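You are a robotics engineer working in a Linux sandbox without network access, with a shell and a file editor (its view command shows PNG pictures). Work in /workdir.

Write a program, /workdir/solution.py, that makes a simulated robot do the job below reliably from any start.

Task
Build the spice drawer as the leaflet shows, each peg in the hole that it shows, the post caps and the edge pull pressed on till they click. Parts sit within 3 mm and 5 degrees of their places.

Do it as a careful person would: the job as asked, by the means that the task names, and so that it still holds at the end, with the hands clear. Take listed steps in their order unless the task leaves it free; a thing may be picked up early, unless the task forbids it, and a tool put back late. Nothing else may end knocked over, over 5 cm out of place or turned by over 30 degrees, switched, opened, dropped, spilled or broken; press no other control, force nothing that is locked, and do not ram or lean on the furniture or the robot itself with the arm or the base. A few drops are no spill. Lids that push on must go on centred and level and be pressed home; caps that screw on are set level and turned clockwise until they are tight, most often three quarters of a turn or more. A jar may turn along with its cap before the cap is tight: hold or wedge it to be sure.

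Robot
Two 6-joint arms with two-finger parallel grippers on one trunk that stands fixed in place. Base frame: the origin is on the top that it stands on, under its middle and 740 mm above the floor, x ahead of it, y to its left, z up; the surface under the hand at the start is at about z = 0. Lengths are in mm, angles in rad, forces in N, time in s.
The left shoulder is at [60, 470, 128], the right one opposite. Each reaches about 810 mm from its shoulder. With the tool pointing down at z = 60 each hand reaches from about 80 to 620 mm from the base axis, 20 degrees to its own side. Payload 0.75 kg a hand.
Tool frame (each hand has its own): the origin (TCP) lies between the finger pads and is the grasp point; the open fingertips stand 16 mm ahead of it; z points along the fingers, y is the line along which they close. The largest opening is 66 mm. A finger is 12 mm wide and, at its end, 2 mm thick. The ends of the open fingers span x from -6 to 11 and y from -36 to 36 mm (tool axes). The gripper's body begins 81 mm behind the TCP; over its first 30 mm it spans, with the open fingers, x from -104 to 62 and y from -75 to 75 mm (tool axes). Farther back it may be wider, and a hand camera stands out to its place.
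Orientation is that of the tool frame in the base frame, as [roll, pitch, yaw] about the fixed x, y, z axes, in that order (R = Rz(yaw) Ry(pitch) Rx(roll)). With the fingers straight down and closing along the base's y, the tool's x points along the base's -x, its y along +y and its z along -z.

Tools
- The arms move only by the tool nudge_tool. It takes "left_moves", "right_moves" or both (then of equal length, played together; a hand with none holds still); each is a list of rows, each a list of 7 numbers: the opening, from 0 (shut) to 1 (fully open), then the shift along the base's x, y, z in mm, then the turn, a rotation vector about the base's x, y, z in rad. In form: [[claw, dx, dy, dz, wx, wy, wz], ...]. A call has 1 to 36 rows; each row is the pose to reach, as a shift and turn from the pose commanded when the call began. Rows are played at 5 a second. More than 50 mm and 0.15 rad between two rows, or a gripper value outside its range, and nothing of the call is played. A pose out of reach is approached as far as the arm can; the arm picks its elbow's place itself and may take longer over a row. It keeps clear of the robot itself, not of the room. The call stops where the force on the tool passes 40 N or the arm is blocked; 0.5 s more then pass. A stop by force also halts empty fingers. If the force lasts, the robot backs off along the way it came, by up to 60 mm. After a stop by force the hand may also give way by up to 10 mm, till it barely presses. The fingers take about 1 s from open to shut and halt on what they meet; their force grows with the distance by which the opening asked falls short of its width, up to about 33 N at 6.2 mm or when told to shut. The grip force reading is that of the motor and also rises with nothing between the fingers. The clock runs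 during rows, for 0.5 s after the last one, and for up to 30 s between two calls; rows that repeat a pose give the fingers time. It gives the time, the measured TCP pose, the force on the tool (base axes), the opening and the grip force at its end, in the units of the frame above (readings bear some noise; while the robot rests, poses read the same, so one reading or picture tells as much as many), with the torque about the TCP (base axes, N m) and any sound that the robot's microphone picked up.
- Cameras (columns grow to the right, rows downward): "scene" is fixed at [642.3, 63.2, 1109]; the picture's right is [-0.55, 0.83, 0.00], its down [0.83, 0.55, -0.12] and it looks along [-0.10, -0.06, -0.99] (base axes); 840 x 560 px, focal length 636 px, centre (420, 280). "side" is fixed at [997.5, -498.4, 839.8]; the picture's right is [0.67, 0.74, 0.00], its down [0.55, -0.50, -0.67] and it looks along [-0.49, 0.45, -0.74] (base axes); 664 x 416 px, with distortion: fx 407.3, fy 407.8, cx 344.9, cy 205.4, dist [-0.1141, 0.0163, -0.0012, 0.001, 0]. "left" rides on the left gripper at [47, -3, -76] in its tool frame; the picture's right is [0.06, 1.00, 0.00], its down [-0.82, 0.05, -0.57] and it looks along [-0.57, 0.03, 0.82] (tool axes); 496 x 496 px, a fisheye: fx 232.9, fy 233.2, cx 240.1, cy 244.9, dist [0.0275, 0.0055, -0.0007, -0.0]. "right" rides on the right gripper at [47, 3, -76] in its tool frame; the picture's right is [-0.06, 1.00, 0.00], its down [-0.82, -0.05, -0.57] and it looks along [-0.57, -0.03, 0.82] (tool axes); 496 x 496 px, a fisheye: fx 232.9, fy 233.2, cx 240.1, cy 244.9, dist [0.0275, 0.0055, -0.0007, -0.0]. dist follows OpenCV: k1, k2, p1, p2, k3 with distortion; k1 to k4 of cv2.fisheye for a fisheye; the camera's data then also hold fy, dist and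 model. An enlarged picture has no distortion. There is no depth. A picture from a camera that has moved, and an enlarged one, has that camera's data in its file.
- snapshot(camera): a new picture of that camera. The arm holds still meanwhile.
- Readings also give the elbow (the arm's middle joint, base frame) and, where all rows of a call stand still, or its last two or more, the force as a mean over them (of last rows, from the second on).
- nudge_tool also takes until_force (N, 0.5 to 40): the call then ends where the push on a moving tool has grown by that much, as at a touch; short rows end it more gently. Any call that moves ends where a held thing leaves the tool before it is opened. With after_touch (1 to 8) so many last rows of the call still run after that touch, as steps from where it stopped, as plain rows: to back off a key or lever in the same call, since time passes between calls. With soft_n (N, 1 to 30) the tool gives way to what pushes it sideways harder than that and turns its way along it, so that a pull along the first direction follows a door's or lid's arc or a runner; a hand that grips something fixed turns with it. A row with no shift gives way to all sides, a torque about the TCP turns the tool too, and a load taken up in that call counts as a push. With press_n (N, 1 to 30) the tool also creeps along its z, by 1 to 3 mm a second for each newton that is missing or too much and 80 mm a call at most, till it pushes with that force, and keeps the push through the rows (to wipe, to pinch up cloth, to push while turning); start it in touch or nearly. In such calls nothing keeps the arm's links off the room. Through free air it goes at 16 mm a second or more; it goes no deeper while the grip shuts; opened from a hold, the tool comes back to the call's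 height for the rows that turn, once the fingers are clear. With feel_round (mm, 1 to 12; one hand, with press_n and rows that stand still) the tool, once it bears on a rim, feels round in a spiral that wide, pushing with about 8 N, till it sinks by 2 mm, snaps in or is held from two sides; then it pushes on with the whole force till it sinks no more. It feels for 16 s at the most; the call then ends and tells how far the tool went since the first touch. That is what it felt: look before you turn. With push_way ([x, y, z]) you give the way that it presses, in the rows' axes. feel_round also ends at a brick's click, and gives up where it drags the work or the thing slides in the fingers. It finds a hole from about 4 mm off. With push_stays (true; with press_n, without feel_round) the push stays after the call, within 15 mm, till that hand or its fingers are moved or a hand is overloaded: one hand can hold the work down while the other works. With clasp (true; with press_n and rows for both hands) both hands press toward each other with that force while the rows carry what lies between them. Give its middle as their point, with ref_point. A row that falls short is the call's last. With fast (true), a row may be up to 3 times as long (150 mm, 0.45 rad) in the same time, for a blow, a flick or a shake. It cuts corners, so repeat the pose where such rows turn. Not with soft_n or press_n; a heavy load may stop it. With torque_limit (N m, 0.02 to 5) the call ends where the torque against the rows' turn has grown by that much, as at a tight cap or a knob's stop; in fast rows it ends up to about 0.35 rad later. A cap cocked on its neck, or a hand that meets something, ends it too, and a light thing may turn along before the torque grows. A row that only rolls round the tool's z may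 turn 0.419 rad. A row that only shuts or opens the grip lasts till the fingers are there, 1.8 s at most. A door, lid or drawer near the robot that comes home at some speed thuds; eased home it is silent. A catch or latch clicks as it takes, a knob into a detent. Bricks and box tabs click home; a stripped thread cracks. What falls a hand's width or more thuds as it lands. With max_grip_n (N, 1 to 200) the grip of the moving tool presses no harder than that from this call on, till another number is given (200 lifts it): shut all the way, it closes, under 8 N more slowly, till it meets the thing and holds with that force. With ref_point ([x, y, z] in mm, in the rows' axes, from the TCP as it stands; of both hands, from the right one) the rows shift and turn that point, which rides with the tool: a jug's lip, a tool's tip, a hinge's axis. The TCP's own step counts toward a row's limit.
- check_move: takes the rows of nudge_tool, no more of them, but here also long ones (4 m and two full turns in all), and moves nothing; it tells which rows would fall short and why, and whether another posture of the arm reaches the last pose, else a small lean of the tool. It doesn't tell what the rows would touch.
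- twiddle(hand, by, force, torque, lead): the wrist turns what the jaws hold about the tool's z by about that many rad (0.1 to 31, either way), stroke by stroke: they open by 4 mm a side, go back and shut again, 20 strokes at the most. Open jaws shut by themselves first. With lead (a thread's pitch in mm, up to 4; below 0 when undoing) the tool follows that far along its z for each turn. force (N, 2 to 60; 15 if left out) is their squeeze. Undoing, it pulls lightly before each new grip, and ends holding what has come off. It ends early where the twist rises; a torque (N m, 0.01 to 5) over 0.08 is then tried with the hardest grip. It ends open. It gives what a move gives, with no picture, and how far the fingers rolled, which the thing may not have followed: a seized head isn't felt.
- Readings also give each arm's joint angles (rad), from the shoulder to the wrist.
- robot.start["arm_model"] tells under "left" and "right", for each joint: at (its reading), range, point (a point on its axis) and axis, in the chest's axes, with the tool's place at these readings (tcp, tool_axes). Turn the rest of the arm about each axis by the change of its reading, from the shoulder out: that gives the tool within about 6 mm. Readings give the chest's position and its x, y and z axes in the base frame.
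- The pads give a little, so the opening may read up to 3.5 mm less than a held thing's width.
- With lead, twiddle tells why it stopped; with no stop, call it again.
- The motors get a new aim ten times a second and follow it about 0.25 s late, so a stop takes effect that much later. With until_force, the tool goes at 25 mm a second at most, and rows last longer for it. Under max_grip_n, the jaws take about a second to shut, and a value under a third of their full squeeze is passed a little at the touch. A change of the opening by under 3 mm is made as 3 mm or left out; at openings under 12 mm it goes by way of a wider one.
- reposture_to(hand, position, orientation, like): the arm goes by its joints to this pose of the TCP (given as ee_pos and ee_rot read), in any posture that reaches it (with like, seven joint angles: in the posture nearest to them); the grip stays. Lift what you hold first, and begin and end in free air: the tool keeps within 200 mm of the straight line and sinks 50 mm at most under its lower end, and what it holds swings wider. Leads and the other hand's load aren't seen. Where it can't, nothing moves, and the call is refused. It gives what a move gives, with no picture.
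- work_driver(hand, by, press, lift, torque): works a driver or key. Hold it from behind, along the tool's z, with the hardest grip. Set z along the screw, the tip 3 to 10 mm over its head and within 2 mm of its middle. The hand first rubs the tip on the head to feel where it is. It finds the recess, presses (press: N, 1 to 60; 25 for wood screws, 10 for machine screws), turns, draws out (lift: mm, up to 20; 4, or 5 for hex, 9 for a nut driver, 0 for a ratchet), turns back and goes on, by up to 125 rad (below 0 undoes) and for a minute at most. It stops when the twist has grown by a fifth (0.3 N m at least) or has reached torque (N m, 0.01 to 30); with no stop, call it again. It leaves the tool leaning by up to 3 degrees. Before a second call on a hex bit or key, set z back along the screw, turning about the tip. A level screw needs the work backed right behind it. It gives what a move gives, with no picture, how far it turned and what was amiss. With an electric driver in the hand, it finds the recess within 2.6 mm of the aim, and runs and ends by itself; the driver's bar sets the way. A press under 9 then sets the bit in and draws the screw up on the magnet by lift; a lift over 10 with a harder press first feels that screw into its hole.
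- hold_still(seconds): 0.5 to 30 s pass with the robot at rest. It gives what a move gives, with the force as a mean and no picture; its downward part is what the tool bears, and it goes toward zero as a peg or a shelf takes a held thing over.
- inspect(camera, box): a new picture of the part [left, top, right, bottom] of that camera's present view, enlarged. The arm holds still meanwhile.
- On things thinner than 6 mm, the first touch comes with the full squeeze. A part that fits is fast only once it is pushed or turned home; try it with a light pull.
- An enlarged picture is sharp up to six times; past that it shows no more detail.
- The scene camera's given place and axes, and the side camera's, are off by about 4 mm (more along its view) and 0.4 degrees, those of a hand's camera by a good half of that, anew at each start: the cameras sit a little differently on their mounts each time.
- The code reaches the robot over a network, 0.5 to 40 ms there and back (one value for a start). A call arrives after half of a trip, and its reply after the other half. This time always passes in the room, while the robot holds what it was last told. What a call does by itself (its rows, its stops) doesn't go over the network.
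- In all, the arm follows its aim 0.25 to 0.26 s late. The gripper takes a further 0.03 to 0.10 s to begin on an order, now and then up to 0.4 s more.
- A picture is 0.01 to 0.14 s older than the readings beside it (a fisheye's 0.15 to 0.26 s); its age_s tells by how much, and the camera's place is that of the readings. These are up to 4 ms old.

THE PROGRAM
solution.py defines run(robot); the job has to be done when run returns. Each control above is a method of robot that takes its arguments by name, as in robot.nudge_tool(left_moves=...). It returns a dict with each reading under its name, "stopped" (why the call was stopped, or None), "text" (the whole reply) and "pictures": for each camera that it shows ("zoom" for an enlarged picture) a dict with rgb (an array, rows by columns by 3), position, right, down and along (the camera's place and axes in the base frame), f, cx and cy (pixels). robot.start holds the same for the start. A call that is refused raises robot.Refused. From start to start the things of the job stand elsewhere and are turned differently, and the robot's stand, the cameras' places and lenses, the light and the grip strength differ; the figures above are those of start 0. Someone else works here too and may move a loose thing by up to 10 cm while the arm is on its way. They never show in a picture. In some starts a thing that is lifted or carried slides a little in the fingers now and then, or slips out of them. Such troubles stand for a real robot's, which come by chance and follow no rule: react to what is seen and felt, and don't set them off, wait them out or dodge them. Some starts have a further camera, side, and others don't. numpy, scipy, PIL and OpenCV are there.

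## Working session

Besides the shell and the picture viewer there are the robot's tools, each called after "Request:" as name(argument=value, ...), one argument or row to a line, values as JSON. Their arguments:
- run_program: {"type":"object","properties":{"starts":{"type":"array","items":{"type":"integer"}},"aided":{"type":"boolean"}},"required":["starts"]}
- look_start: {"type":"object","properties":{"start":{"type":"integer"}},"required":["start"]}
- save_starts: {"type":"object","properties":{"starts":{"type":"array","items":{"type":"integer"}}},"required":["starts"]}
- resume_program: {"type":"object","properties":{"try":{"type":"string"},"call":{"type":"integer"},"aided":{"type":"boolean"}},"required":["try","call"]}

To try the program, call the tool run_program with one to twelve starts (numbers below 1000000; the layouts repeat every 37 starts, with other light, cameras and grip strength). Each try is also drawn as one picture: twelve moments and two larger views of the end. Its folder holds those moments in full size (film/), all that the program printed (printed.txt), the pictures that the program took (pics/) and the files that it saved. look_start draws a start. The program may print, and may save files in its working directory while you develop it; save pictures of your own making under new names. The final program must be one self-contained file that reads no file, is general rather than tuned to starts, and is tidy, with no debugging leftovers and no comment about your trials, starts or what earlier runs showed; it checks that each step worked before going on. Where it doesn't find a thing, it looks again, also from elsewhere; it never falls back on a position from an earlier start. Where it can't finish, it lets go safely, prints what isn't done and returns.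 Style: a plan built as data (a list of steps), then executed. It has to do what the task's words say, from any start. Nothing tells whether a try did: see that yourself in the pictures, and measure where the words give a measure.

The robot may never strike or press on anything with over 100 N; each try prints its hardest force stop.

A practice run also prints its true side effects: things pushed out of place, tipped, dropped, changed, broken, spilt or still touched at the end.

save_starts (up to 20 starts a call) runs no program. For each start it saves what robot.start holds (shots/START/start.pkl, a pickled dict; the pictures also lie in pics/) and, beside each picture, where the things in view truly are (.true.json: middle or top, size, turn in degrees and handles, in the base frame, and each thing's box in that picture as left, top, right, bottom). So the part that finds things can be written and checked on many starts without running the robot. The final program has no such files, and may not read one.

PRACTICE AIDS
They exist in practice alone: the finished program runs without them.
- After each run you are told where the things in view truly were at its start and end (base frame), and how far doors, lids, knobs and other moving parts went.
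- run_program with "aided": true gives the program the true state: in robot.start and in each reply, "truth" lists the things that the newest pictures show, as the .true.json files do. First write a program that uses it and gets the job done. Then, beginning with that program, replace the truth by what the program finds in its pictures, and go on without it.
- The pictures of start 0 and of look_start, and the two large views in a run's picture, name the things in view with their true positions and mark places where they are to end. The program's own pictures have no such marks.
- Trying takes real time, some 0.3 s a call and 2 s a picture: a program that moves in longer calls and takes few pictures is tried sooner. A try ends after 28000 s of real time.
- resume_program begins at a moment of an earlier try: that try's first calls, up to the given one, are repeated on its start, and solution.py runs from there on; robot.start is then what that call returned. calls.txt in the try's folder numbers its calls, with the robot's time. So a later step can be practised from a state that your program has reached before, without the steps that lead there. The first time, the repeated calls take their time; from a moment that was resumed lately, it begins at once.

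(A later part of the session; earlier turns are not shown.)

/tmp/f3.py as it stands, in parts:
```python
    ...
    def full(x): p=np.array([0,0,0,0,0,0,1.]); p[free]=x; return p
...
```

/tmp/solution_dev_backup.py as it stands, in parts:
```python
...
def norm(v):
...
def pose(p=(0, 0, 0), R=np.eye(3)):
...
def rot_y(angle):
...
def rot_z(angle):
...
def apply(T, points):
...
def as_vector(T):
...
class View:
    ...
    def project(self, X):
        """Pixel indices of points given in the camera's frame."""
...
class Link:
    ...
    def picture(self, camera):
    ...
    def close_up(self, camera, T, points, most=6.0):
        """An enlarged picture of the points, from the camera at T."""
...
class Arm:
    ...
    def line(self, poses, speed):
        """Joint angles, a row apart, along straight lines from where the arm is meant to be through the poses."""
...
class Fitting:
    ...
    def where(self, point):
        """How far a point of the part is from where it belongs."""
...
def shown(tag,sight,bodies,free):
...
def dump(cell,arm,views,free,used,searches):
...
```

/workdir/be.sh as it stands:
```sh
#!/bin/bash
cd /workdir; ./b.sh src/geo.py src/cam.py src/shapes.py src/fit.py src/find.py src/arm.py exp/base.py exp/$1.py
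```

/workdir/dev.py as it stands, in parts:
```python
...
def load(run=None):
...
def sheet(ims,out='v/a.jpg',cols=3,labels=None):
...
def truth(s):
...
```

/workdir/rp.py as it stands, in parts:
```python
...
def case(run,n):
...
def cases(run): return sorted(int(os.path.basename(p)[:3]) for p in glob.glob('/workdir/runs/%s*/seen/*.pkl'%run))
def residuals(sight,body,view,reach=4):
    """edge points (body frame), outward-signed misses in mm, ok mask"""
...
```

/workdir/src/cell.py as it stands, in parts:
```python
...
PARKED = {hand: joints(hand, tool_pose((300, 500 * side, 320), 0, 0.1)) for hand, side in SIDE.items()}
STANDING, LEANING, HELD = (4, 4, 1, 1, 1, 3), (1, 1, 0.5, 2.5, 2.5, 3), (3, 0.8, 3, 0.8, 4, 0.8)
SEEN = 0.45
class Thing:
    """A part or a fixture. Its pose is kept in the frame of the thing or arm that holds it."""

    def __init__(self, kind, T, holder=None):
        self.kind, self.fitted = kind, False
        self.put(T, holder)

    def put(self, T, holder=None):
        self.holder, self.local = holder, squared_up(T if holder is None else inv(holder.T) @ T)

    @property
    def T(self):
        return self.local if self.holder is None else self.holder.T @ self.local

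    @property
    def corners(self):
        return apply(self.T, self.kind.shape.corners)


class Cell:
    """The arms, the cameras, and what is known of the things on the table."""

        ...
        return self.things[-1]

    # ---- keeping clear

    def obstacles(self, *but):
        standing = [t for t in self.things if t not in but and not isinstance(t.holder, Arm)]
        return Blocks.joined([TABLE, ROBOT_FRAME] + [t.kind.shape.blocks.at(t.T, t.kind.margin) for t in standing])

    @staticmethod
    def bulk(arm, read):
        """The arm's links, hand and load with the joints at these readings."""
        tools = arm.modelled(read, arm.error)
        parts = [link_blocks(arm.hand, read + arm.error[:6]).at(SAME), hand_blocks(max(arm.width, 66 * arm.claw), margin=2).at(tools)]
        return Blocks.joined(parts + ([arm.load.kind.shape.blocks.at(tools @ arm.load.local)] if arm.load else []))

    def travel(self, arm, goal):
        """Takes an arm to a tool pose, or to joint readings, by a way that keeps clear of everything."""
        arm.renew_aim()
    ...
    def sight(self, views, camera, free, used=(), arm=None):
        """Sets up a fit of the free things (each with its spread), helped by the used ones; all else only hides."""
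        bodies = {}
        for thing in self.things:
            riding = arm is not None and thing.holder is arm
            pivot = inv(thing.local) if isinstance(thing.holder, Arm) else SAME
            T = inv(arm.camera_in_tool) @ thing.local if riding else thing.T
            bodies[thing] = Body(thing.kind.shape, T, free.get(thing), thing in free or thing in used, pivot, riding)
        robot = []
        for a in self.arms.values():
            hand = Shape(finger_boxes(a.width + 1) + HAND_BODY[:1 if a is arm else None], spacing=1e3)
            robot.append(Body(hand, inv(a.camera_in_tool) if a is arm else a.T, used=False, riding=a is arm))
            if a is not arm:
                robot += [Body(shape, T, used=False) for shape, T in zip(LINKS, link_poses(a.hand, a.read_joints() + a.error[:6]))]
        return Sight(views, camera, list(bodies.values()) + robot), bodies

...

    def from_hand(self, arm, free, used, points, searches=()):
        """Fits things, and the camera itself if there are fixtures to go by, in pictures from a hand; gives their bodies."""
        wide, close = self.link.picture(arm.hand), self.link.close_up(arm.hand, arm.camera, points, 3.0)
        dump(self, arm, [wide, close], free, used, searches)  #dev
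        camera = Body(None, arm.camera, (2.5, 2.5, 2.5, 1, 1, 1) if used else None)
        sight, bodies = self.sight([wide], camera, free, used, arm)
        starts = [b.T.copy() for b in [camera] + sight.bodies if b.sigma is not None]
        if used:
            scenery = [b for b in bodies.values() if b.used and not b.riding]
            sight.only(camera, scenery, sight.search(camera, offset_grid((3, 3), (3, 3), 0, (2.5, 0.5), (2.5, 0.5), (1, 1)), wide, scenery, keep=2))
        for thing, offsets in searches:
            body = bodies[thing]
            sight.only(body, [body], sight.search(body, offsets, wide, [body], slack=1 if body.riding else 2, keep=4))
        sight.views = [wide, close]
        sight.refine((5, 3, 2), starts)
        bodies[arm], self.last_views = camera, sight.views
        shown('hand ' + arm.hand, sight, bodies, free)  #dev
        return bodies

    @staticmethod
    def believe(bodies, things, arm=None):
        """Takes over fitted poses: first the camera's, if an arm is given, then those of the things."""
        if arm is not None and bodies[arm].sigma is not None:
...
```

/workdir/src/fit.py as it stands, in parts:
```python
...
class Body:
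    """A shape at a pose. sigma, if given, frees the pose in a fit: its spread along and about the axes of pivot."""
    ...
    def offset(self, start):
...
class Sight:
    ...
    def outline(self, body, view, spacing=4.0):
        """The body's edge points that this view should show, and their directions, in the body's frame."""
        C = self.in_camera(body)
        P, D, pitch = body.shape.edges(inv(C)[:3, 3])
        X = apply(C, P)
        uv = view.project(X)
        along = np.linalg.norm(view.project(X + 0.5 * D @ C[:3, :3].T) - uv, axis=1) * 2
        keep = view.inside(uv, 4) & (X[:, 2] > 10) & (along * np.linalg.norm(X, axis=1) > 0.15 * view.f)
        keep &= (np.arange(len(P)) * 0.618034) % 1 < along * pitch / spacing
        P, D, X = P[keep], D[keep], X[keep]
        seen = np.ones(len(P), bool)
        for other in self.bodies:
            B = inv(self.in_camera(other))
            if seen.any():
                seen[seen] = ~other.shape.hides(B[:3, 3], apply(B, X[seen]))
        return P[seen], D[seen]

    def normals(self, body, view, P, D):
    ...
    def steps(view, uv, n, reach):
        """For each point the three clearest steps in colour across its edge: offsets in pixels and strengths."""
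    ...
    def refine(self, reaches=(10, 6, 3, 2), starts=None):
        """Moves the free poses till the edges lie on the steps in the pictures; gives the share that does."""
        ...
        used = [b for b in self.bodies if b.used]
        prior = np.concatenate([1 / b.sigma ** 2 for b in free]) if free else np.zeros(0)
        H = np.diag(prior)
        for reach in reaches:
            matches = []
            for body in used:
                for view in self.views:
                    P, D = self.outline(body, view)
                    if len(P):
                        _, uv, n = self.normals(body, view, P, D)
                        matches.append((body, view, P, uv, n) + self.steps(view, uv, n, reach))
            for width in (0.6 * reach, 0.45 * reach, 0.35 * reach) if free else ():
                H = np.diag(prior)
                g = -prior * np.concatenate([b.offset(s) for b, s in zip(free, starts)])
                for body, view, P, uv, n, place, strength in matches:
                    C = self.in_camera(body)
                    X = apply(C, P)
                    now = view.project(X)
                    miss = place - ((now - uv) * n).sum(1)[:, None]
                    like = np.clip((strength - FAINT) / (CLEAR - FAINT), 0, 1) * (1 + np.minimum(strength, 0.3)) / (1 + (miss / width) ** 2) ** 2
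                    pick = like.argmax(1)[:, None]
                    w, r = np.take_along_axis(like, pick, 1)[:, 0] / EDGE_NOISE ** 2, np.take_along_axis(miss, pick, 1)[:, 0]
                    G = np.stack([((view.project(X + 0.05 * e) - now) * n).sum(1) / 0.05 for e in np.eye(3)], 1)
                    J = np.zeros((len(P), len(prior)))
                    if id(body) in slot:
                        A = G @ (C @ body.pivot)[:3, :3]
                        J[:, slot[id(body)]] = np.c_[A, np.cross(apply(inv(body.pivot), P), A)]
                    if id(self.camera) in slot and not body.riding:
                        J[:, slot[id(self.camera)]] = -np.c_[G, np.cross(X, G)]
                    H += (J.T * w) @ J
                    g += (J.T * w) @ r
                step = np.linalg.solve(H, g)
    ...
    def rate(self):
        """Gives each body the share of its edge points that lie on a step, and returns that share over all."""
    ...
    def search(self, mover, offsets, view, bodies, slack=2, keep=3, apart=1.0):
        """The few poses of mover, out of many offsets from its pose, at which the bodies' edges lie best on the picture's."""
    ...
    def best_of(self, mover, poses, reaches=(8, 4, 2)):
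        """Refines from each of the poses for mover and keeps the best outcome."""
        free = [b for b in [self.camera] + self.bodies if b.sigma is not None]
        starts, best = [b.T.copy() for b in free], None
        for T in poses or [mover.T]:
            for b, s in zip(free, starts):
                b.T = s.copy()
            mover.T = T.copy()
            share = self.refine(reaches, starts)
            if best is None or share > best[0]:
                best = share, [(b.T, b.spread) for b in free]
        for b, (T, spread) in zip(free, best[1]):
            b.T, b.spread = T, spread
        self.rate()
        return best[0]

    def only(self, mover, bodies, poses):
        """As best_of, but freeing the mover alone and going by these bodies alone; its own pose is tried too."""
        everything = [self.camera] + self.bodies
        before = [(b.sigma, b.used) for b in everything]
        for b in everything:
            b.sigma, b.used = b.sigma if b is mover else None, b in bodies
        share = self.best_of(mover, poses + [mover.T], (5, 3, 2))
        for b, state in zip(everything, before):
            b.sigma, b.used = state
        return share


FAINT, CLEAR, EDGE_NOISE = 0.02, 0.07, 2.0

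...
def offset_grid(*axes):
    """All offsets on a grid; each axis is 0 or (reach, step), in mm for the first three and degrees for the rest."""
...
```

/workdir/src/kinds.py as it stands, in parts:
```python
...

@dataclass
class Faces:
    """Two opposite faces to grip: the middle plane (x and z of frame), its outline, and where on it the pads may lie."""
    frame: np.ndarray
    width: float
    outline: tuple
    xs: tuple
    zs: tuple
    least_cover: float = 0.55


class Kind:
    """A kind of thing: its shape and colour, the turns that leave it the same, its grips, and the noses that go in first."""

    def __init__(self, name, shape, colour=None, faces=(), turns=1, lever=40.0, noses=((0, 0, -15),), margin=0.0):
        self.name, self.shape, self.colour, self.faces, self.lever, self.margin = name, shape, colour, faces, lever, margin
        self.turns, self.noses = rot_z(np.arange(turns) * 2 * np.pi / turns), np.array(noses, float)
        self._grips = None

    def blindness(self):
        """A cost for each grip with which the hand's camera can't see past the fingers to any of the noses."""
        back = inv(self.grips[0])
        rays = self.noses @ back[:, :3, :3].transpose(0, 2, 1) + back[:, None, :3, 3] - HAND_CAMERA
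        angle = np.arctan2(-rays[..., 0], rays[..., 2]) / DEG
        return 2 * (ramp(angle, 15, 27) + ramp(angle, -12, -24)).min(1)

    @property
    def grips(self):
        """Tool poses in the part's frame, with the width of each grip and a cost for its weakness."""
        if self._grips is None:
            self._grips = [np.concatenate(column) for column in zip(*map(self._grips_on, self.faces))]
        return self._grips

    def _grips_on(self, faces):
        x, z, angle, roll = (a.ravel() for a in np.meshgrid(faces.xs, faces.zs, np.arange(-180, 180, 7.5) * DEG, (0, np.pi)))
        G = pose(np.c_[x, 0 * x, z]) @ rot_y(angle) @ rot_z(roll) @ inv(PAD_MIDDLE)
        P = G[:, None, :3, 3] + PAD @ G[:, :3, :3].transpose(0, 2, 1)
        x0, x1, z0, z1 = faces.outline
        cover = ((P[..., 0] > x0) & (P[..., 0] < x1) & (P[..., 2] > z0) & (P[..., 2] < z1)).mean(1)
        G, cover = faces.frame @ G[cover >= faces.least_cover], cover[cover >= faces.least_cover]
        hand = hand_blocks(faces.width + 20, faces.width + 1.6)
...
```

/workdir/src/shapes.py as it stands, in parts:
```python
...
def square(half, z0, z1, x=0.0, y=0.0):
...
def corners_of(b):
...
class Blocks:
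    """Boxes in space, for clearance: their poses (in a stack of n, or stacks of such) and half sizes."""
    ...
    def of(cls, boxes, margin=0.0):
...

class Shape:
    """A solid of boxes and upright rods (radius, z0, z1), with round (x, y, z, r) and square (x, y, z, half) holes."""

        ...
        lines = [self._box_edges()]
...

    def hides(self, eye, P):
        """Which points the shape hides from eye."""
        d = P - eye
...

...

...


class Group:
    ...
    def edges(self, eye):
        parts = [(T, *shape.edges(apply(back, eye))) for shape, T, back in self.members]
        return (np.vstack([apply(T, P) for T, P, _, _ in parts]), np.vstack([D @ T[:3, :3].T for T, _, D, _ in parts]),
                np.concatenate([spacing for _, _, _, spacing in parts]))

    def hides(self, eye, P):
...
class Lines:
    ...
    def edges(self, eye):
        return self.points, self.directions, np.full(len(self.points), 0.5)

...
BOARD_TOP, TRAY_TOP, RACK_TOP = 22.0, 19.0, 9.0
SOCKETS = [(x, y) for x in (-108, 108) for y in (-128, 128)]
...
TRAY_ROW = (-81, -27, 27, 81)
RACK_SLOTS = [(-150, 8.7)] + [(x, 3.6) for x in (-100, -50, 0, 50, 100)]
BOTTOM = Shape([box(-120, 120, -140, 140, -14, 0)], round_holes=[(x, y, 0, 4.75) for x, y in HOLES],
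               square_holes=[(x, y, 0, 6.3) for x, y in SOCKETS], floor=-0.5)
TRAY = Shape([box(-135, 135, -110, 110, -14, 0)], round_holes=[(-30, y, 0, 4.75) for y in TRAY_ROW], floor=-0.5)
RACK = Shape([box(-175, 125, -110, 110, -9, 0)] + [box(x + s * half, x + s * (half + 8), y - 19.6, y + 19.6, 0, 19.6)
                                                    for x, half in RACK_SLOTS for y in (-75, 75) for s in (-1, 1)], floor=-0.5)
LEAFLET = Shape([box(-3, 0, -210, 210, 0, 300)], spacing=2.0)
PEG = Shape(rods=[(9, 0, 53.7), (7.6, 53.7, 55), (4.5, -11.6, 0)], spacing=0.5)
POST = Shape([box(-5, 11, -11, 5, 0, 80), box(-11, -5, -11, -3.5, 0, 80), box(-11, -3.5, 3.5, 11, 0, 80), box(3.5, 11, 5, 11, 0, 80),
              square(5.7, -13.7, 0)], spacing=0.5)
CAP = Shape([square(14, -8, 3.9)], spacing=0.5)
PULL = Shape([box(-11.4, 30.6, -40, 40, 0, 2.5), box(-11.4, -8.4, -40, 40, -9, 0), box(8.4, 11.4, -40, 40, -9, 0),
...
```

View /workdir/v/a.jpg

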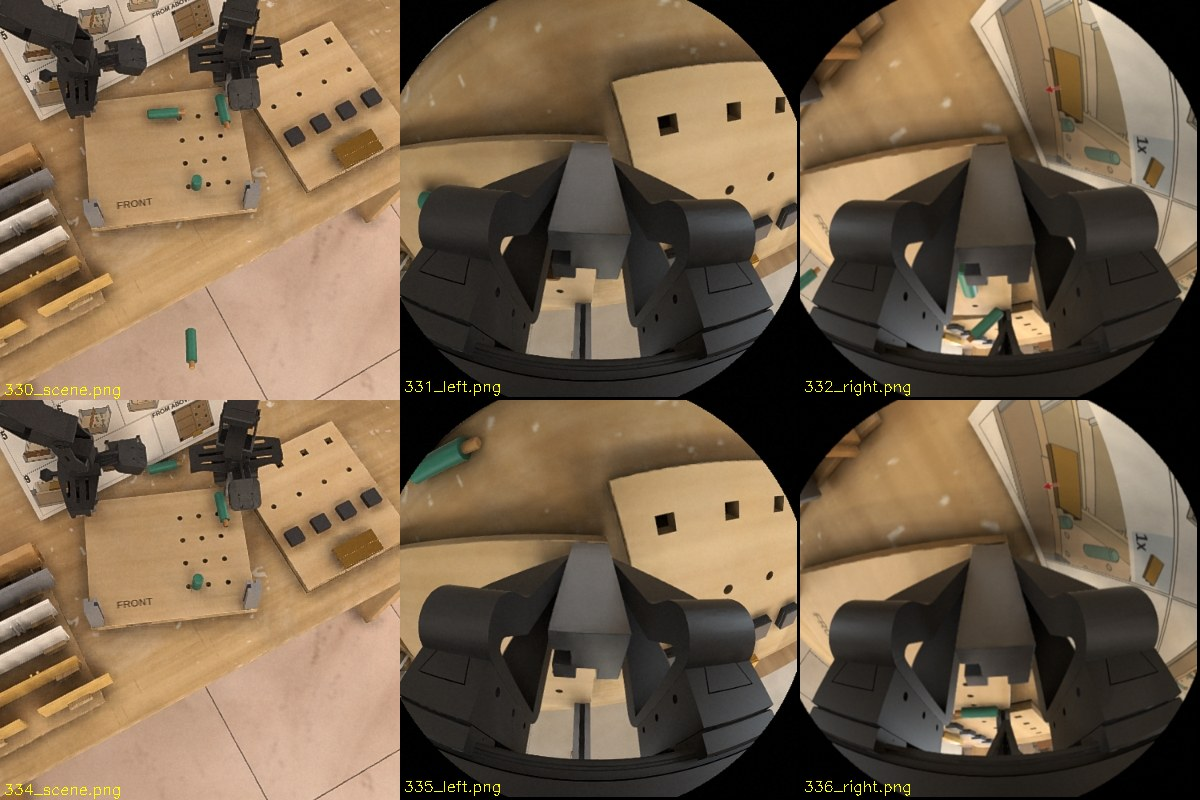

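```bash
cd /workdir; cat > /tmp/l.py <<'E'
from rp import *
from dev import sheet
import collections
rows=collections.defaultdict(list)
for run in ('024','025','026','027_start1','027_start2'):
    for n in cases(run):
        d=pickle.load(open(glob.glob('/workdir/runs/%s*/seen/%03d.pkl'%(run,n))[0],'rb'))
        for i in d['free']:
            k,_,h,f=d['things'][i]
            rows[(k,'held' if h==d['hand'] else 'other' if isinstance(h,str) else 'fitted' if f else 'rest')].append((run,n))
for k,v in sorted(rows.items()): print(k,len(v),v[:3])
pickle.dump(dict(rows),open('/tmp/rows.pkl','wb'))
ims=[]
for key in [('cap','held'),('cap','rest'),('post','held'),('post','rest'),('peg','held'),('peg','rest')]:
    cell,arm,views,free,used,s=case(*rows[key][0]); ims.append((255*(views[1].rgb[...,::-1]/255.)**.6).astype(np.uint8))
sheet(ims,cols=3)
E
./py /tmp/l.py
```

```text
('back panel', 'fitted') 1 [('024', 26)]
('back panel', 'held') 4 [('024', 22), ('024', 23), ('024', 24)]
('back panel', 'rest') 2 [('024', 20), ('024', 21)]
('cap', 'held') 1 [('025', 3)]
('cap', 'rest') 2 [('025', 1), ('025', 2)]
('long divider', 'fitted') 1 [('024', 39)]
('long divider', 'held') 7 [('024', 30), ('024', 33), ('024', 34)]
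('long divider', 'other') 2 [('024', 31), ('024', 32)]
('long divider', 'rest') 2 [('024', 28), ('024', 29)]
('oak front panel', 'fitted') 1 [('024', 18)]
('oak front panel', 'held') 8 [('024', 14), ('024', 15), ('024', 16)]
('oak front panel', 'rest') 4 [('024', 12), ('024', 13), ('027_start2', 67)]
('peg', 'fitted') 8 [('027_start1', 24), ('027_start1', 29), ('027_start1', 34)]
('peg', 'held') 8 [('027_start1', 23), ('027_start1', 28), ('027_start1', 33)]
('peg', 'rest') 16 [('027_start1', 21), ('027_start1', 22), ('027_start1', 26)]
('plain side panel', 'fitted') 1 [('024', 10)]
('plain side panel', 'held') 5 [('024', 3), ('024', 6), ('024', 7)]
('plain side panel', 'other') 2 [('024', 4), ('024', 5)]
('plain side panel', 'rest') 2 [('024', 1), ('024', 2)]
('post', 'fitted') 11 [('027_start1', 44), ('027_start1', 52), ('027_start1', 57)]
('post', 'held') 9 [('027_start1', 43), ('027_start1', 48), ('027_start1', 51)]
('post', 'other') 4 [('027_start1', 49), ('027_start1', 50), ('027_start2', 57)]
('post', 'rest') 14 [('027_start1', 41), ('027_start1', 42), ('027_start1', 46)]
('short divider', 'fitted') 2 [('024', 49), ('024', 59)]
('short divider', 'held') 12 [('024', 43), ('024', 44), ('024', 45)]
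('short divider', 'rest') 4 [('024', 41), ('024', 42), ('024', 51)]
```

View /workdir/v/a.jpg

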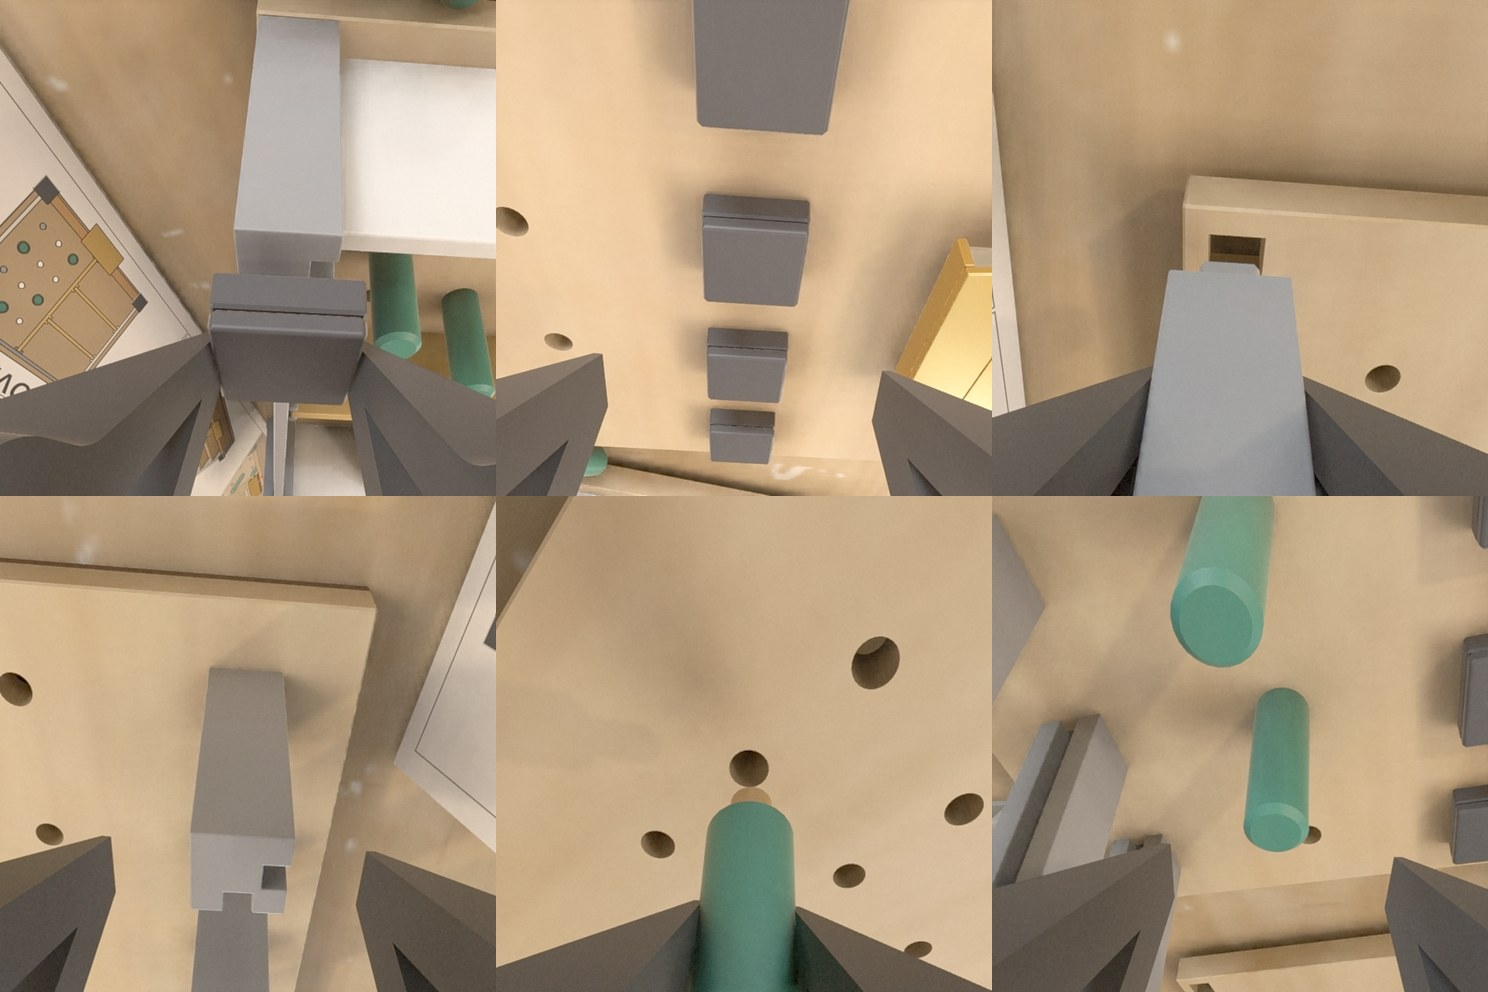

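```bash
cd /workdir; cp -r src src_027; python3 - <<'E'
import re
s=open('src/shapes.py').read()
a=s.index('class Shape:'); b=s.index('    def hides(self, eye, P):\n        """Which points the shape hides')
new='''@dataclass
class Edges:
    """Points on edges: their directions and spacing, and how far from the sharp corner a rounded edge shows."""
    points: np.ndarray
    directions: np.ndarray
    spacing: np.ndarray
    inset: np.ndarray


class Shape:
    """A solid of boxes, each with its edges rounded by a radius, and of upright rods (radius, z0, z1),
    with round (x, y, z, r) and square (x, y, z, half) holes. Edges below floor are left out."""

    def __init__(self, boxes=(), rods=(), round_holes=(), square_holes=(), rounding=0.0, spacing=1.0, floor=-np.inf):
        self.boxes, self.rods = np.array(boxes, float).reshape(-1, 2, 3), list(rods)
        self.spacing, self.floor = spacing, floor
        lines = list(self._box_edges(np.broadcast_to(rounding, len(self.boxes))))
        for x, y, z, r in list(round_holes) + [(0, 0, z, r) for r, z0, z1 in rods for z in (z0, z1)]:
            a = np.arange(0, 2 * np.pi, min(spacing / r, 0.4))
            lines.append((np.c_[x + r * np.cos(a), y + r * np.sin(a), z + 0 * a], np.c_[np.cos(a), np.sin(a), 0 * a], UP, 0.0))
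        for (x, y, z, h), R in itertools.product(square_holes, rot_z(np.arange(4) * np.pi / 2)[:, :3, :3]):
            t = np.linspace(-0.8 * h, 0.8 * h, max(5, int(2 * h / spacing)))
            lines.append((np.c_[t, h + 0 * t, 0 * t] @ R.T + [x, y, z], -R[:, 1], UP, 0.0))
        rows = np.vstack([np.hstack([np.broadcast_to(column, line[0].shape) for column in line]) for line in lines])
        rows = rows[rows[:, 2] > floor].reshape(-1, 4, 3)
        self.points, self.faces, self.rounding = rows[:, 0], rows[:, 1:3], rows[:, 3]
        self.directions = np.cross(rows[:, 1], rows[:, 2])
        solids = np.array(list(self.boxes) + [square(r, z0, z1) for r, z0, z1 in rods])
        self.blocks, self.bounds = Blocks.of(solids), np.array([solids.min((0, 1)), solids.max((0, 1))])
        ring = np.exp(1j * np.arange(12) * np.pi / 6)
        self.hulls = [corners_of(b) for b in self.boxes]
        self.hulls += [np.array([(r * p.real, r * p.imag, z) for p in ring for z in (z0, z1)]) for r, z0, z1 in rods]
        self.corners, self.middle = np.vstack(self.hulls), self.bounds.mean(0)
        self.weight = 7e-6 * np.prod(2 * self.blocks.half, 1).sum()

    def contains(self, P):
        inside = ((P[:, None] > self.boxes[:, 0]) & (P[:, None] < self.boxes[:, 1])).all(2).any(1)
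        for r, z0, z1 in self.rods:
            inside |= (np.hypot(P[:, 0], P[:, 1]) < r) & (P[:, 2] > z0) & (P[:, 2] < z1)
        return inside

    def _box_edges(self, roundings):
        """For each edge of each box: its points that stand out, the normals of its two faces, and its radius."""
        E = np.eye(3)
        for (corners, radius), k, a, b in itertools.product(zip(self.boxes, roundings), range(3), (0, 1), (0, 1)):
            i, j = (k + 1) % 3, (k + 2) % 3
            count = max(1, int((corners[1, k] - corners[0, k]) / self.spacing))
            t = corners[0, k] + (np.arange(count) + 0.5) / count * (corners[1, k] - corners[0, k])
            P = t[:, None] * E[k] + corners[a, i] * E[i] + corners[b, j] * E[j]
            filled = sum(self.contains(P + 0.02 * (s * E[i] + u * E[j])).astype(int) for s in (-1, 1) for u in (-1, 1))
            yield P[filled == 1], (2 * a - 1) * E[i], (2 * b - 1) * E[j], radius

    def edges(self, eye):
        """The edges, and the rods' outlines, as seen from eye."""
        facing = np.einsum("nkj,nj->nk", self.faces, eye - self.points)
        mix = np.where((facing > 0).all(1, keepdims=True), 1.0, np.abs(facing[:, ::-1]) + 1e-9)
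        inset = self.rounding * np.einsum("nk,nkj->nj", mix / norm(mix)[:, None] - 1, self.faces)
        P, D = [self.points], [self.directions]
        for r, z0, z1 in self.rods:
            z = np.arange(max(z0, self.floor) + 0.5, z1, self.spacing)
            spread = np.arccos(min(1.0, r / max(np.hypot(eye[0], eye[1]), 1e-6)))
            for a in np.arctan2(eye[1], eye[0]) + np.array([-spread, spread]):
                P.append(np.c_[r * np.cos(a) + 0 * z, r * np.sin(a) + 0 * z, z])
                D.append(np.tile(UP, (len(z), 1)))
        P, D = np.vstack(P), np.vstack(D)
        return Edges(P, D, np.full(len(P), self.spacing), np.vstack([inset, np.zeros((len(P) - len(inset), 3))]))

'''
s=s[:a]+new+s[b:]
s=s.replace('''        parts = [(T, *shape.edges(apply(back, eye))) for shape, T, back in self.members]
        return (np.vstack([apply(T, P) for T, P, _, _ in parts]), np.vstack([D @ T[:3, :3].T for T, _, D, _ in parts]),
                np.concatenate([spacing for _, _, _, spacing in parts]))
''','''        parts = [(T, shape.edges(apply(back, eye))) for shape, T, back in self.members]
        columns = zip(*[(apply(T, e.points), e.directions @ T[:3, :3].T, e.spacing, e.inset @ T[:3, :3].T) for T, e in parts])
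        return Edges(*map(np.concatenate, columns))
''')
s=s.replace("return self.points, self.directions, np.full(len(self.points), 0.5)","return Edges(self.points, self.directions, np.full(len(self.points), 0.5), 0 * self.points)")
s=s.replace("CAP = Shape([square(14, -8, 3.9)], spacing=0.5)","CAP = Shape([square(14.3, 0.03, 4), square(14.3, -8, -0.03)], rounding=(1.0, 0.4), spacing=0.5)")
open('src/shapes.py','w').write(s)
s=open('src/fit.py').read()
s=s.replace('''        P, D, pitch = body.shape.edges(inv(C)[:3, 3])
        X = apply(C, P)
''','''        edges = body.shape.edges(inv(C)[:3, 3])
        X, D = apply(C, edges.points), edges.directions
''').replace('''        keep &= (np.arange(len(P)) * 0.618034) % 1 < along * pitch / spacing
        P, D, X = P[keep], D[keep], X[keep]
''','''        keep &= (np.arange(len(X)) * 0.618034) % 1 < along * edges.spacing / spacing
        P, D, X = (edges.points + edges.inset)[keep], D[keep], X[keep]
''')
open('src/fit.py','w').write(s)
E
cat > dims.py <<'E'
"""regress face shifts of a shape over many dumped views"""
from rp import *
from dev import sheet
from scipy.spatial import cKDTree
ALL=[(r,n) for r in os.environ.get('RUNS','024 025 027_start1 027_start2').split() for n in cases(r) if not(r=='027_start2' and n>65)]
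def prepared(run,n):
    f='/tmp/prep_%s_%d.pkl'%(run,n)
    cell,arm,views,free,used,searches=case(run,n)
    for t in cell.things:
        if t.kind is CAP_KIND and not t.fitted and t.holder is None: pass
    camera=Body(None,arm.camera,(2.5,2.5,2.5,1,1,1) if used else None)
    sight,bodies=cell.sight(views,camera,free,used,arm)
    if os.path.exists(f):
        Ts=pickle.load(open(f,'rb'))
        for b,T in zip([camera]+sight.bodies,Ts): b.T=T
    else:
        starts=[b.T.copy() for b in [camera]+sight.bodies if b.sigma is not None]
        if used:
            sc=[b for b in bodies.values() if b.used and not b.riding]
            sight.only(camera,sc,sight.search(camera,offset_grid((3,3),(3,3),0,(2.5,.5),(2.5,.5),(1,1)),views[0],sc,keep=2))
        for t in free:
            b=bodies[t]; sight.only(b,[b],sight.search(b,SLID if b.riding else NEARBY,views[0],[b],slack=1 if b.riding else 2,keep=3))
        sight.refine((5,3,2),starts)
        pickle.dump([b.T for b in [camera]+sight.bodies],open(f,'wb'))
    return cell,arm,sight,bodies,free,used
def regress(kind,items,sym=(0,1),reach=3,least=30):
    """items: (sight, body, prior sigma, prior pose)"""
    sh=kind.shape; tree=cKDTree(sh.points); keys={}; Hs=[]; rows=[]
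    for sight,b,sig,start in items:
        R=[]
        for view in sight.views:
            P,D,G,pl,st=residuals(sight,b,view,reach) if len(sight.outline(b,view,3)[0]) else (np.zeros((0,3)),)*5
            if not len(P): continue
            like=np.clip((st-FAINT)/(CLEAR-FAINT),0,1)/(1+(pl/2)**2)**2; k=like.argmax(1); r=pl[np.arange(len(P)),k]; w=like.max(1)
            w=w/(0.5**2+(0.12*norm(G))**2)/10
            dist,ix=tree.query(P)
            for p,d,g,ri,wi,di,i in zip(P,D,G,r,w,dist,ix):
                c={}
                if sh.rods and abs(d[2])>.99 and not len(sh.boxes): rad=norm(p[:2]); c['R%.1f'%rad]=g@np.r_[p[:2]/rad,0]
                elif not len(sh.boxes): rad=norm(p[:2]); c['R%.1f'%rad]=g@np.r_[p[:2]/rad,0]; c['z%.1f'%p[2]]=g[2]
                else:
                    q=sh.points[i]
                    for f in sh.faces[i]:
                        ax=np.abs(f).argmax()
                        if abs(f[ax])<.999: continue
                        s=np.sign(q[ax]) if ax in sym else 1
                        c['xyz'[ax]+'%.1f'%(q[ax]*s)]=g[ax]*s
                R.append((np.r_[g,np.cross(p,g)],c,ri,wi))
                for key in c: keys[key]=keys.get(key,0)+1
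        rows.append(R)
    names=sorted(k for k in keys if keys[k]>=least); m=len(names); H=np.eye(m)/1.0**2; gg=np.zeros(m)
    for R,(sight,b,sig,start) in zip(rows,items):
        if len(R)<20: continue
        A=np.array([x[0] for x in R]); B=np.array([[x[1].get(k,0) for k in names] for x in R]); r=np.array([x[2] for x in R]); w=np.array([x[3] for x in R])
        pr=1/np.r_[sig[:3],np.array(sig[3:])*DEG]**2
        Haa=(A.T*w)@A+np.diag(pr); ga=(A.T*w)@r-pr*as_vector(inv(start)@b.T); Hab=(A.T*w)@B
        K=np.linalg.solve(Haa,Hab); H+=(B.T*w)@B-Hab.T@K; gg+=(B.T*w)@r-K.T@ga
    x=np.linalg.solve(H,gg); sd=np.sqrt(np.diag(np.linalg.inv(H)))
    print(kind.name,len(items),' '.join('%s:%+.2f(%.2f)'%t for t in zip(names,x,sd)))
    return dict(zip(names,x))
E
cat > /tmp/d1.py <<'E'
from dims import *
import collections,time
t0=time.time(); I=collections.defaultdict(list)
for run,n in ALL:
    cell,arm,sight,bodies,free,used=prepared(run,n)
    for t,b in bodies.items():
        if t in free and b.riding: I[t.kind].append((sight,b,(5,5,5,5,5,5),b.T.copy()))
        elif t in free and t.holder is None and t.local[2,3]>15 and t.kind in(PEG_KIND,POST_KIND,CAP_KIND):
            s=b.T.copy(); s[2,3]=TRAY_TOP+(8 if t.kind is CAP_KIND else 0); I[t.kind].append((sight,b,(5,5,.4,5,5,5),s))
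        elif t in free and t.fitted: I[t.kind].append((sight,b,(5,5,.4 ,5,5,5),t.T))
        elif t in free: I[t.kind].append((sight,b,(5,5,5,5,5,5),b.T.copy()))
        elif t.kind in(CAP_KIND,PULL_KIND) and used and norm(t.T[:3,3]-arm.camera[:3,3])<260 and not t.fitted:
            s=t.T.copy(); s[2,3]=TRAY_TOP+(8 if t.kind is CAP_KIND else 12); b.T=s.copy(); b.sigma=np.r_[3,3,.4,.01,.01,.03]; b.used=True
            sight.only(b,[b],[]); 
            if b.score>.6 and b.count>60: I[t.kind].append((sight,b,(5,5,.4,1,1,5),s))
print(time.time()-t0)
for k,items in I.items(): regress(k,items,sym=(0,1) if k in(CAP_KIND,PLAIN_KIND,SHORT_KIND) else (1,) if k is PULL_KIND else () if k is POST_KIND else (0,))
E
./py /tmp/d1.py
```

```text
106.60012364387512
plain side panel 10 x102.5:+0.18(0.83) y3.0:+0.05(0.03) z0.0:+0.07(1.00) z70.0:-0.05(0.87)
oak front panel 7 x116.5:+0.44(0.49) x122.5:+0.44(0.51) x3.5:+0.09(0.24) x41.0:+0.14(0.21) x7.5:-0.01(0.22) y-3.0:+0.12(0.17) y-8.0:+0.05(0.16) y13.0:+0.24(0.21) y8.0:+0.15(0.16) z52.0:+0.49(0.52) z65.0:+0.63(0.69) z67.5:-0.31(0.54) z70.0:+0.16(0.44)
back panel 7 x122.5:+3.43(0.74) x3.5:+0.09(0.18) x7.5:+0.20(0.17) y-3.0:-0.21(0.55) y3.0:+0.02(0.55) y8.0:+0.18(0.56) z0.0:-0.01(1.00) z52.0:+0.58(0.94) z70.0:+2.66(0.83)
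long divider 12 x102.0:-0.31(0.61) x25.0:+0.03(0.36) x29.0:-0.12(0.40) x30.0:+0.10(0.41) x34.0:-0.10(0.43) x36.0:-0.13(0.40) x40.0:-0.21(0.43) x41.0:-0.12(0.42) x45.0:+0.02(0.47) y-3.0:-0.05(0.54) y3.0:+0.08(0.54) y8.0:-0.03(0.54) z0.0:-0.61(0.77) z0.5:+0.34(0.72) z52.0:+0.49(0.46) z54.0:-0.11(0.46)
short divider 18 x60.5:+0.60(0.62) y3.0:+0.05(0.03) z0.0:+0.06(1.00) z54.0:+0.01(0.86)
cap 39 x14.3:-0.09(0.03) y14.3:-0.05(0.04) z-0.0:+0.11(0.15) z-8.0:-0.20(0.17) z0.0:-0.02(0.15) z4.0:+0.08(0.14)
peg 32 R4.5:-0.06(0.04) R7.6:-0.28(0.05) R9.0:-0.13(0.03) z-11.6:+0.51(0.40) z0.0:+0.06(0.35) z53.7:-0.51(0.19) z55.0:-0.02(0.18)
post 38 x-11.0:+0.04(0.34) x-3.5:+0.16(0.34) x-5.0:-0.03(0.35) x-5.7:+0.05(0.35) x11.0:-0.08(0.34) x3.5:-0.06(0.34) x5.7:+0.00(0.35) y-11.0:+0.00(0.34) y-3.5:+0.16(0.34) y-5.7:-0.01(0.35) y11.0:-0.05(0.34) y3.5:-0.14(0.34) y5.0:+0.05(0.35) y5.7:-0.07(0.35) z-13.7:+0.09(0.33) z0.0:+0.15(0.29) z80.0:-0.02(0.14)
```

```bash
cd /workdir; sed -i 's/PEG = Shape(rods=\[(9, 0, 53.7), (7.6, 53.7, 55), (4.5, -11.6, 0)\]/PEG = Shape(rods=[(8.9, 0, 53.3), (7.35, 53.3, 55), (4.45, -11.2, 0)]/; s/square(14.3, 0.03, 4), square(14.3, -8, -0.03)/square(14.25, 0.03, 4), square(14.25, -8.1, -0.03)/' src/shapes.py
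./py - <<'E'
from dev import *
for t in truth(0):
    if any(k in t['name'] for k in('pull','cap','tray','oak','bottom')): print({k:v for k,v in t.items() if k!='box'})
E
cat > /tmp/p.py <<'E'
from dims import *
c=[]
for run,n in ALL:
    cell,arm,views,free,used,s=case(run,n)
    for t in cell.things:
        if t.kind is PULL_KIND:
            X=apply(inv(arm.camera),t.corners); uv=views[0].project(X)
            if views[0].inside(uv).all() and uv[:,1].max()<400: c.append((norm(X.mean(0)),run,n,uv))
c.sort(key=lambda x:x[0]); ims=[]
for d,run,n,uv in c[:12:2]:
    cell,arm,views,free,used,s=case(run,n); m=(uv.min(0)+uv.max(0))/2; k=400/(np.ptp(uv,axis=0).max()*1.3)
    M=np.array([[k,0,200-k*m[0]],[0,k,200-k*m[1]]]); im=cv2.warpAffine(np.ascontiguousarray(views[0].rgb[...,::-1]),M,(400,400),flags=cv2.INTER_CUBIC); ims.append(im); print(run,n,d)
sheet(ims,cols=3)
E
./py /tmp/p.py
```

```text
{'name': 'drawer bottom', 'centre': [489.0, -21.0, 11.0], 'size': [280.0, 240.0, 22.0], 'yaw': 89.0, 'tilt': 0, 'foot_top_z': [0.0, 22.0]}
{'name': 'oak front panel', 'centre': [372.0, -335.0, 44.0], 'size': [245.0, 21.0, 70.0], 'yaw': 90.0, 'tilt': 0, 'foot_top_z': [9.0, 79.0]}
025 2 175.71991037771951
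027_start2 51 208.45847191312527
027_start2 52 228.98384725194444
027_start1 42 293.2431870219973
027_start1 47 301.0939679600059
027_start2 50 306.44394340108516
```

View /workdir/v/a.jpg

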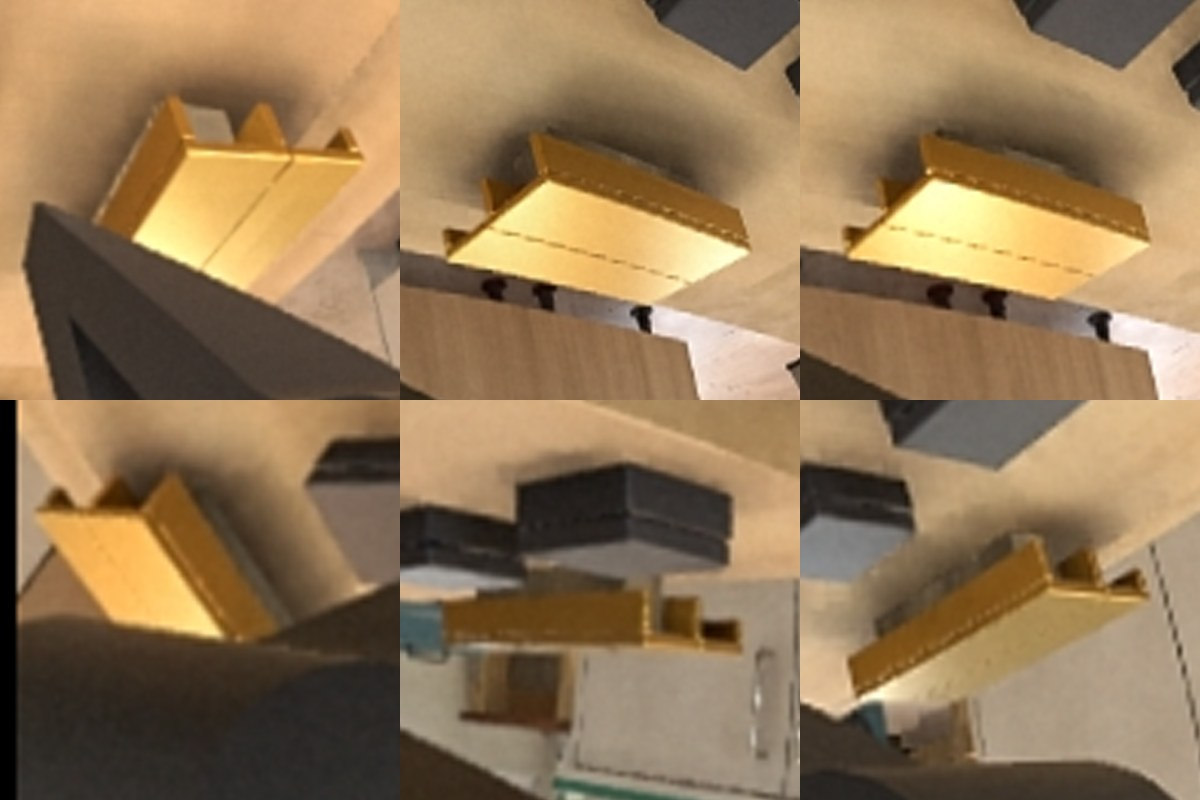

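```bash
cd /workdir; python3 - <<'E'
s=open('src/fit.py').read()
s=s.replace('''                    if len(P):
                        _, uv, n = self.normals(body, view, P, D)
                        matches.append((body, view, P, uv, n) + self.steps(view, uv, n, reach))
''','''                    if len(P):
                        _, uv, n = self.normals(body, view, P, D)
                        matches.append((body, view, P, uv, n) + self.steps(view, uv, n, reach))
''')
s=s.replace('''                    w, r = np.take_along_axis(like, pick, 1)[:, 0] / EDGE_NOISE ** 2, np.take_along_axis(miss, pick, 1)[:, 0]
                    G = np.stack([((view.project(X + 0.05 * e) - now) * n).sum(1) / 0.05 for e in np.eye(3)], 1)
''','''                    w, r = np.take_along_axis(like, pick, 1)[:, 0], np.take_along_axis(miss, pick, 1)[:, 0]
                    G = np.stack([((view.project(X + 0.05 * e) - now) * n).sum(1) / 0.05 for e in np.eye(3)], 1)
                    w /= (PIXEL_NOISE ** 2 + (SHAPE_NOISE * norm(G)) ** 2) * (3 + len(P) / INDEPENDENT_EDGES)
''')
s=s.replace("FAINT, CLEAR, EDGE_NOISE = 0.02, 0.07, 2.0","FAINT, CLEAR, PIXEL_NOISE, SHAPE_NOISE, INDEPENDENT_EDGES = 0.02, 0.07, 0.5, 0.12, 10")
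s=s.replace('''            share = self.refine(reaches, starts)
            if best is None or share > best[0]:
                best = share, [(b.T, b.spread) for b in free]
        for b, (T, spread) in zip(free, best[1]):
            b.T, b.spread = T, spread
        self.rate()
        return best[0]
''','''            merit = self.refine(reaches, starts) - 0.02 * sum(np.log1p((b.offset(s) / b.sigma) ** 2).sum() for b, s in zip(free, starts))
            if best is None or merit > best[0]:
                best = merit, [(b.T, b.spread) for b in free]
        for b, (T, spread) in zip(free, best[1]):
            b.T, b.spread = T, spread
        return self.rate()
''').replace("Refines from each of the poses for mover and keeps the best outcome.","Refines from each of the poses for mover and keeps the likeliest outcome; gives its share of edges on steps.")
s=s.replace("share = self.best_of(mover, poses + [mover.T], (5, 3, 2))","share = self.best_of(mover, poses + [mover.T], (6, 3, 2))")
open('src/fit.py','w').write(s)

s=open('src/cell.py').read()
a=s.index('    def from_hand('); b=s.index('    @staticmethod\n    def believe')
s=s[:a]+'''    def from_hand(self, arm, free, used, points, searches=()):
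        """Fits things, and the camera itself if there are fixtures to go by, in pictures from a hand; gives their bodies."""
        self.last_views = [self.link.picture(arm.hand), self.link.close_up(arm.hand, arm.camera, points, 3.0)]
        dump(self, arm, self.last_views, free, used, searches)  #dev
        return self.fit_views(arm, self.last_views, free, used, searches)

    def fit_views(self, arm, views, free, used, searches):
        camera = Body(None, arm.camera, (2.5, 2.5, 2.5, 1, 1, 1) if used else None)
        sight, bodies = self.sight(views, camera, free, used, arm)
        starts = [b.T.copy() for b in [camera] + sight.bodies if b.sigma is not None]
        if used:
            scenery = [b for b in bodies.values() if b.used and not b.riding]
            sight.only(camera, scenery, sight.search(camera, CAMERA_OFF, views[0], scenery, keep=3))
        for thing, offsets in searches:
            body = bodies[thing]
            sight.only(body, [body], sight.search(body, offsets, views[0], [body], slack=1 if body.riding else 2, keep=4))
        sight.refine((4, 2), starts)
        bodies[arm] = camera
        shown('hand ' + arm.hand, sight, bodies, free)  #dev
        return bodies

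'''+s[b:]
s=s.replace("STANDING, LEANING, HELD = (4, 4, 1, 1, 1, 3), (1, 1, 0.5, 2.5, 2.5, 3), (3, 0.8, 3, 0.8, 4, 0.8)",
"STANDING, LEANING, HELD = (4, 4, 0.4, 0.3, 0.3, 3), (1.5, 1.5, 0.4, 2.5, 2.5, 3), (1.2, 0.8, 2, 0.8, 2, 0.8)\nCAMERA_OFF = offset_grid((3, 3), (3, 3), 0, (2.5, 0.5), (2.5, 0.5), (1, 1))")
s=s.replace('''            pivot = inv(thing.local) if isinstance(thing.holder, Arm) else SAME
''','')
s=s.replace("thing in free or thing in used, pivot, riding)","thing in free or thing in used, thing.pivot, riding)")
s=s.replace('''    @property
    def corners(self):
        return apply(self.T, self.kind.shape.corners)
''','''    @property
    def corners(self):
        return apply(self.T, self.kind.shape.corners)

    @property
    def pivot(self):
        """The frame in which it is apt to shift: between the pads if held, else under its middle, with z as upright as may be."""
        if isinstance(self.holder, Arm):
            return inv(self.local) @ PAD_MIDDLE @ rot_y(np.arctan2(*self.holder.T[2, [0, 2]]))
        return SAME if self.T[2, 2] > 0.9 else inv(self.T) @ pose(apply(self.T, self.kind.shape.middle))
''')
open('src/cell.py','w').write(s)
s=open('src/shapes.py').read()
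s=s.replace("square_holes=[(x, y, 0, 6.3) for x, y in SOCKETS], floor=-0.5)","square_holes=[(x, y, 0, 6.3) for x, y in SOCKETS])")
s=s.replace("round_holes=[(-30, y, 0, 4.75) for y in TRAY_ROW], floor=-0.5)","round_holes=[(-30, y, 0, 4.75) for y in TRAY_ROW],\n             square_holes=[(-100, y, 0, 6.3) for y in TRAY_ROW])")
s=s.replace("for x, half in RACK_SLOTS for y in (-75, 75) for s in (-1, 1)], floor=-0.5)","for x, half in RACK_SLOTS for y in (-75, 75) for s in (-1, 1)])")
open('src/shapes.py','w').write(s)
E
cat > /tmp/d2.py <<'E'
from dims import *
import collections,time
I=collections.defaultdict(list)
for run,n in ALL:
    cell,arm,sight,bodies,free,used=prepared(run,n)
    for t in used:
        if t.kind in(BOTTOM_KIND,TRAY_KIND,RACK_KIND): I[t.kind].append((sight,bodies[t],(1,1,1,.3,.3,.3),bodies[t].T.copy()))
for k,items in I.items(): regress(k,items,sym=(1,),reach=5,least=100)
E
./py /tmp/d2.py
```

```text
drawer bottom 115 x-101.7:-0.29(0.10) x-114.3:-0.08(0.10) x-120.0:-0.06(0.07) x-26.7:+0.23(0.11) x-61.2:-0.30(0.12) x101.7:+0.25(0.14) x114.3:+0.03(0.22) x120.0:-0.23(0.09) y121.7:+0.19(0.08) y134.3:-0.02(0.07) y140.0:+0.11(0.05) z-14.0:-0.72(0.13) z0.0:+0.07(0.12)
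rack 48 x-103.6:-0.06(0.19) x-11.6:+0.09(0.15) x-111.6:-0.13(0.18) x-133.3:+0.10(0.19) x-141.3:+0.40(0.22) x-158.7:-0.32(0.21) x-166.7:-0.10(0.21) x-175.0:+0.12(0.21) x-3.6:-0.21(0.16) x-38.4:+0.21(0.15) x-46.4:+0.64(0.16) x-53.6:-0.31(0.16) x-61.6:+0.11(0.16) x-88.4:-0.08(0.17) x-96.4:-0.04(0.17) x103.6:+0.06(0.20) x11.6:+0.29(0.16) x111.6:+0.13(0.21) x125.0:+0.03(0.21) x3.6:+0.12(0.16) x38.4:-0.04(0.16) x46.4:-0.06(0.17) x53.6:-0.02(0.17) x61.6:+0.23(0.18) x88.4:+0.06(0.19) x96.4:+0.06(0.20) y110.0:-0.21(0.13) y55.4:-0.01(0.07) y94.6:+0.05(0.11) z-9.0:+0.39(0.40) z0.0:+0.58(0.26) z19.6:-0.45(0.23)
tray 48 x-106.3:-0.33(0.14) x-135.0:+0.06(0.11) x-93.7:+0.22(0.13) x135.0:-0.14(0.28) y110.0:+0.07(0.06) y87.3:+0.20(0.12) z-14.0:+0.25(0.20) z0.0:+0.07(0.19)
```

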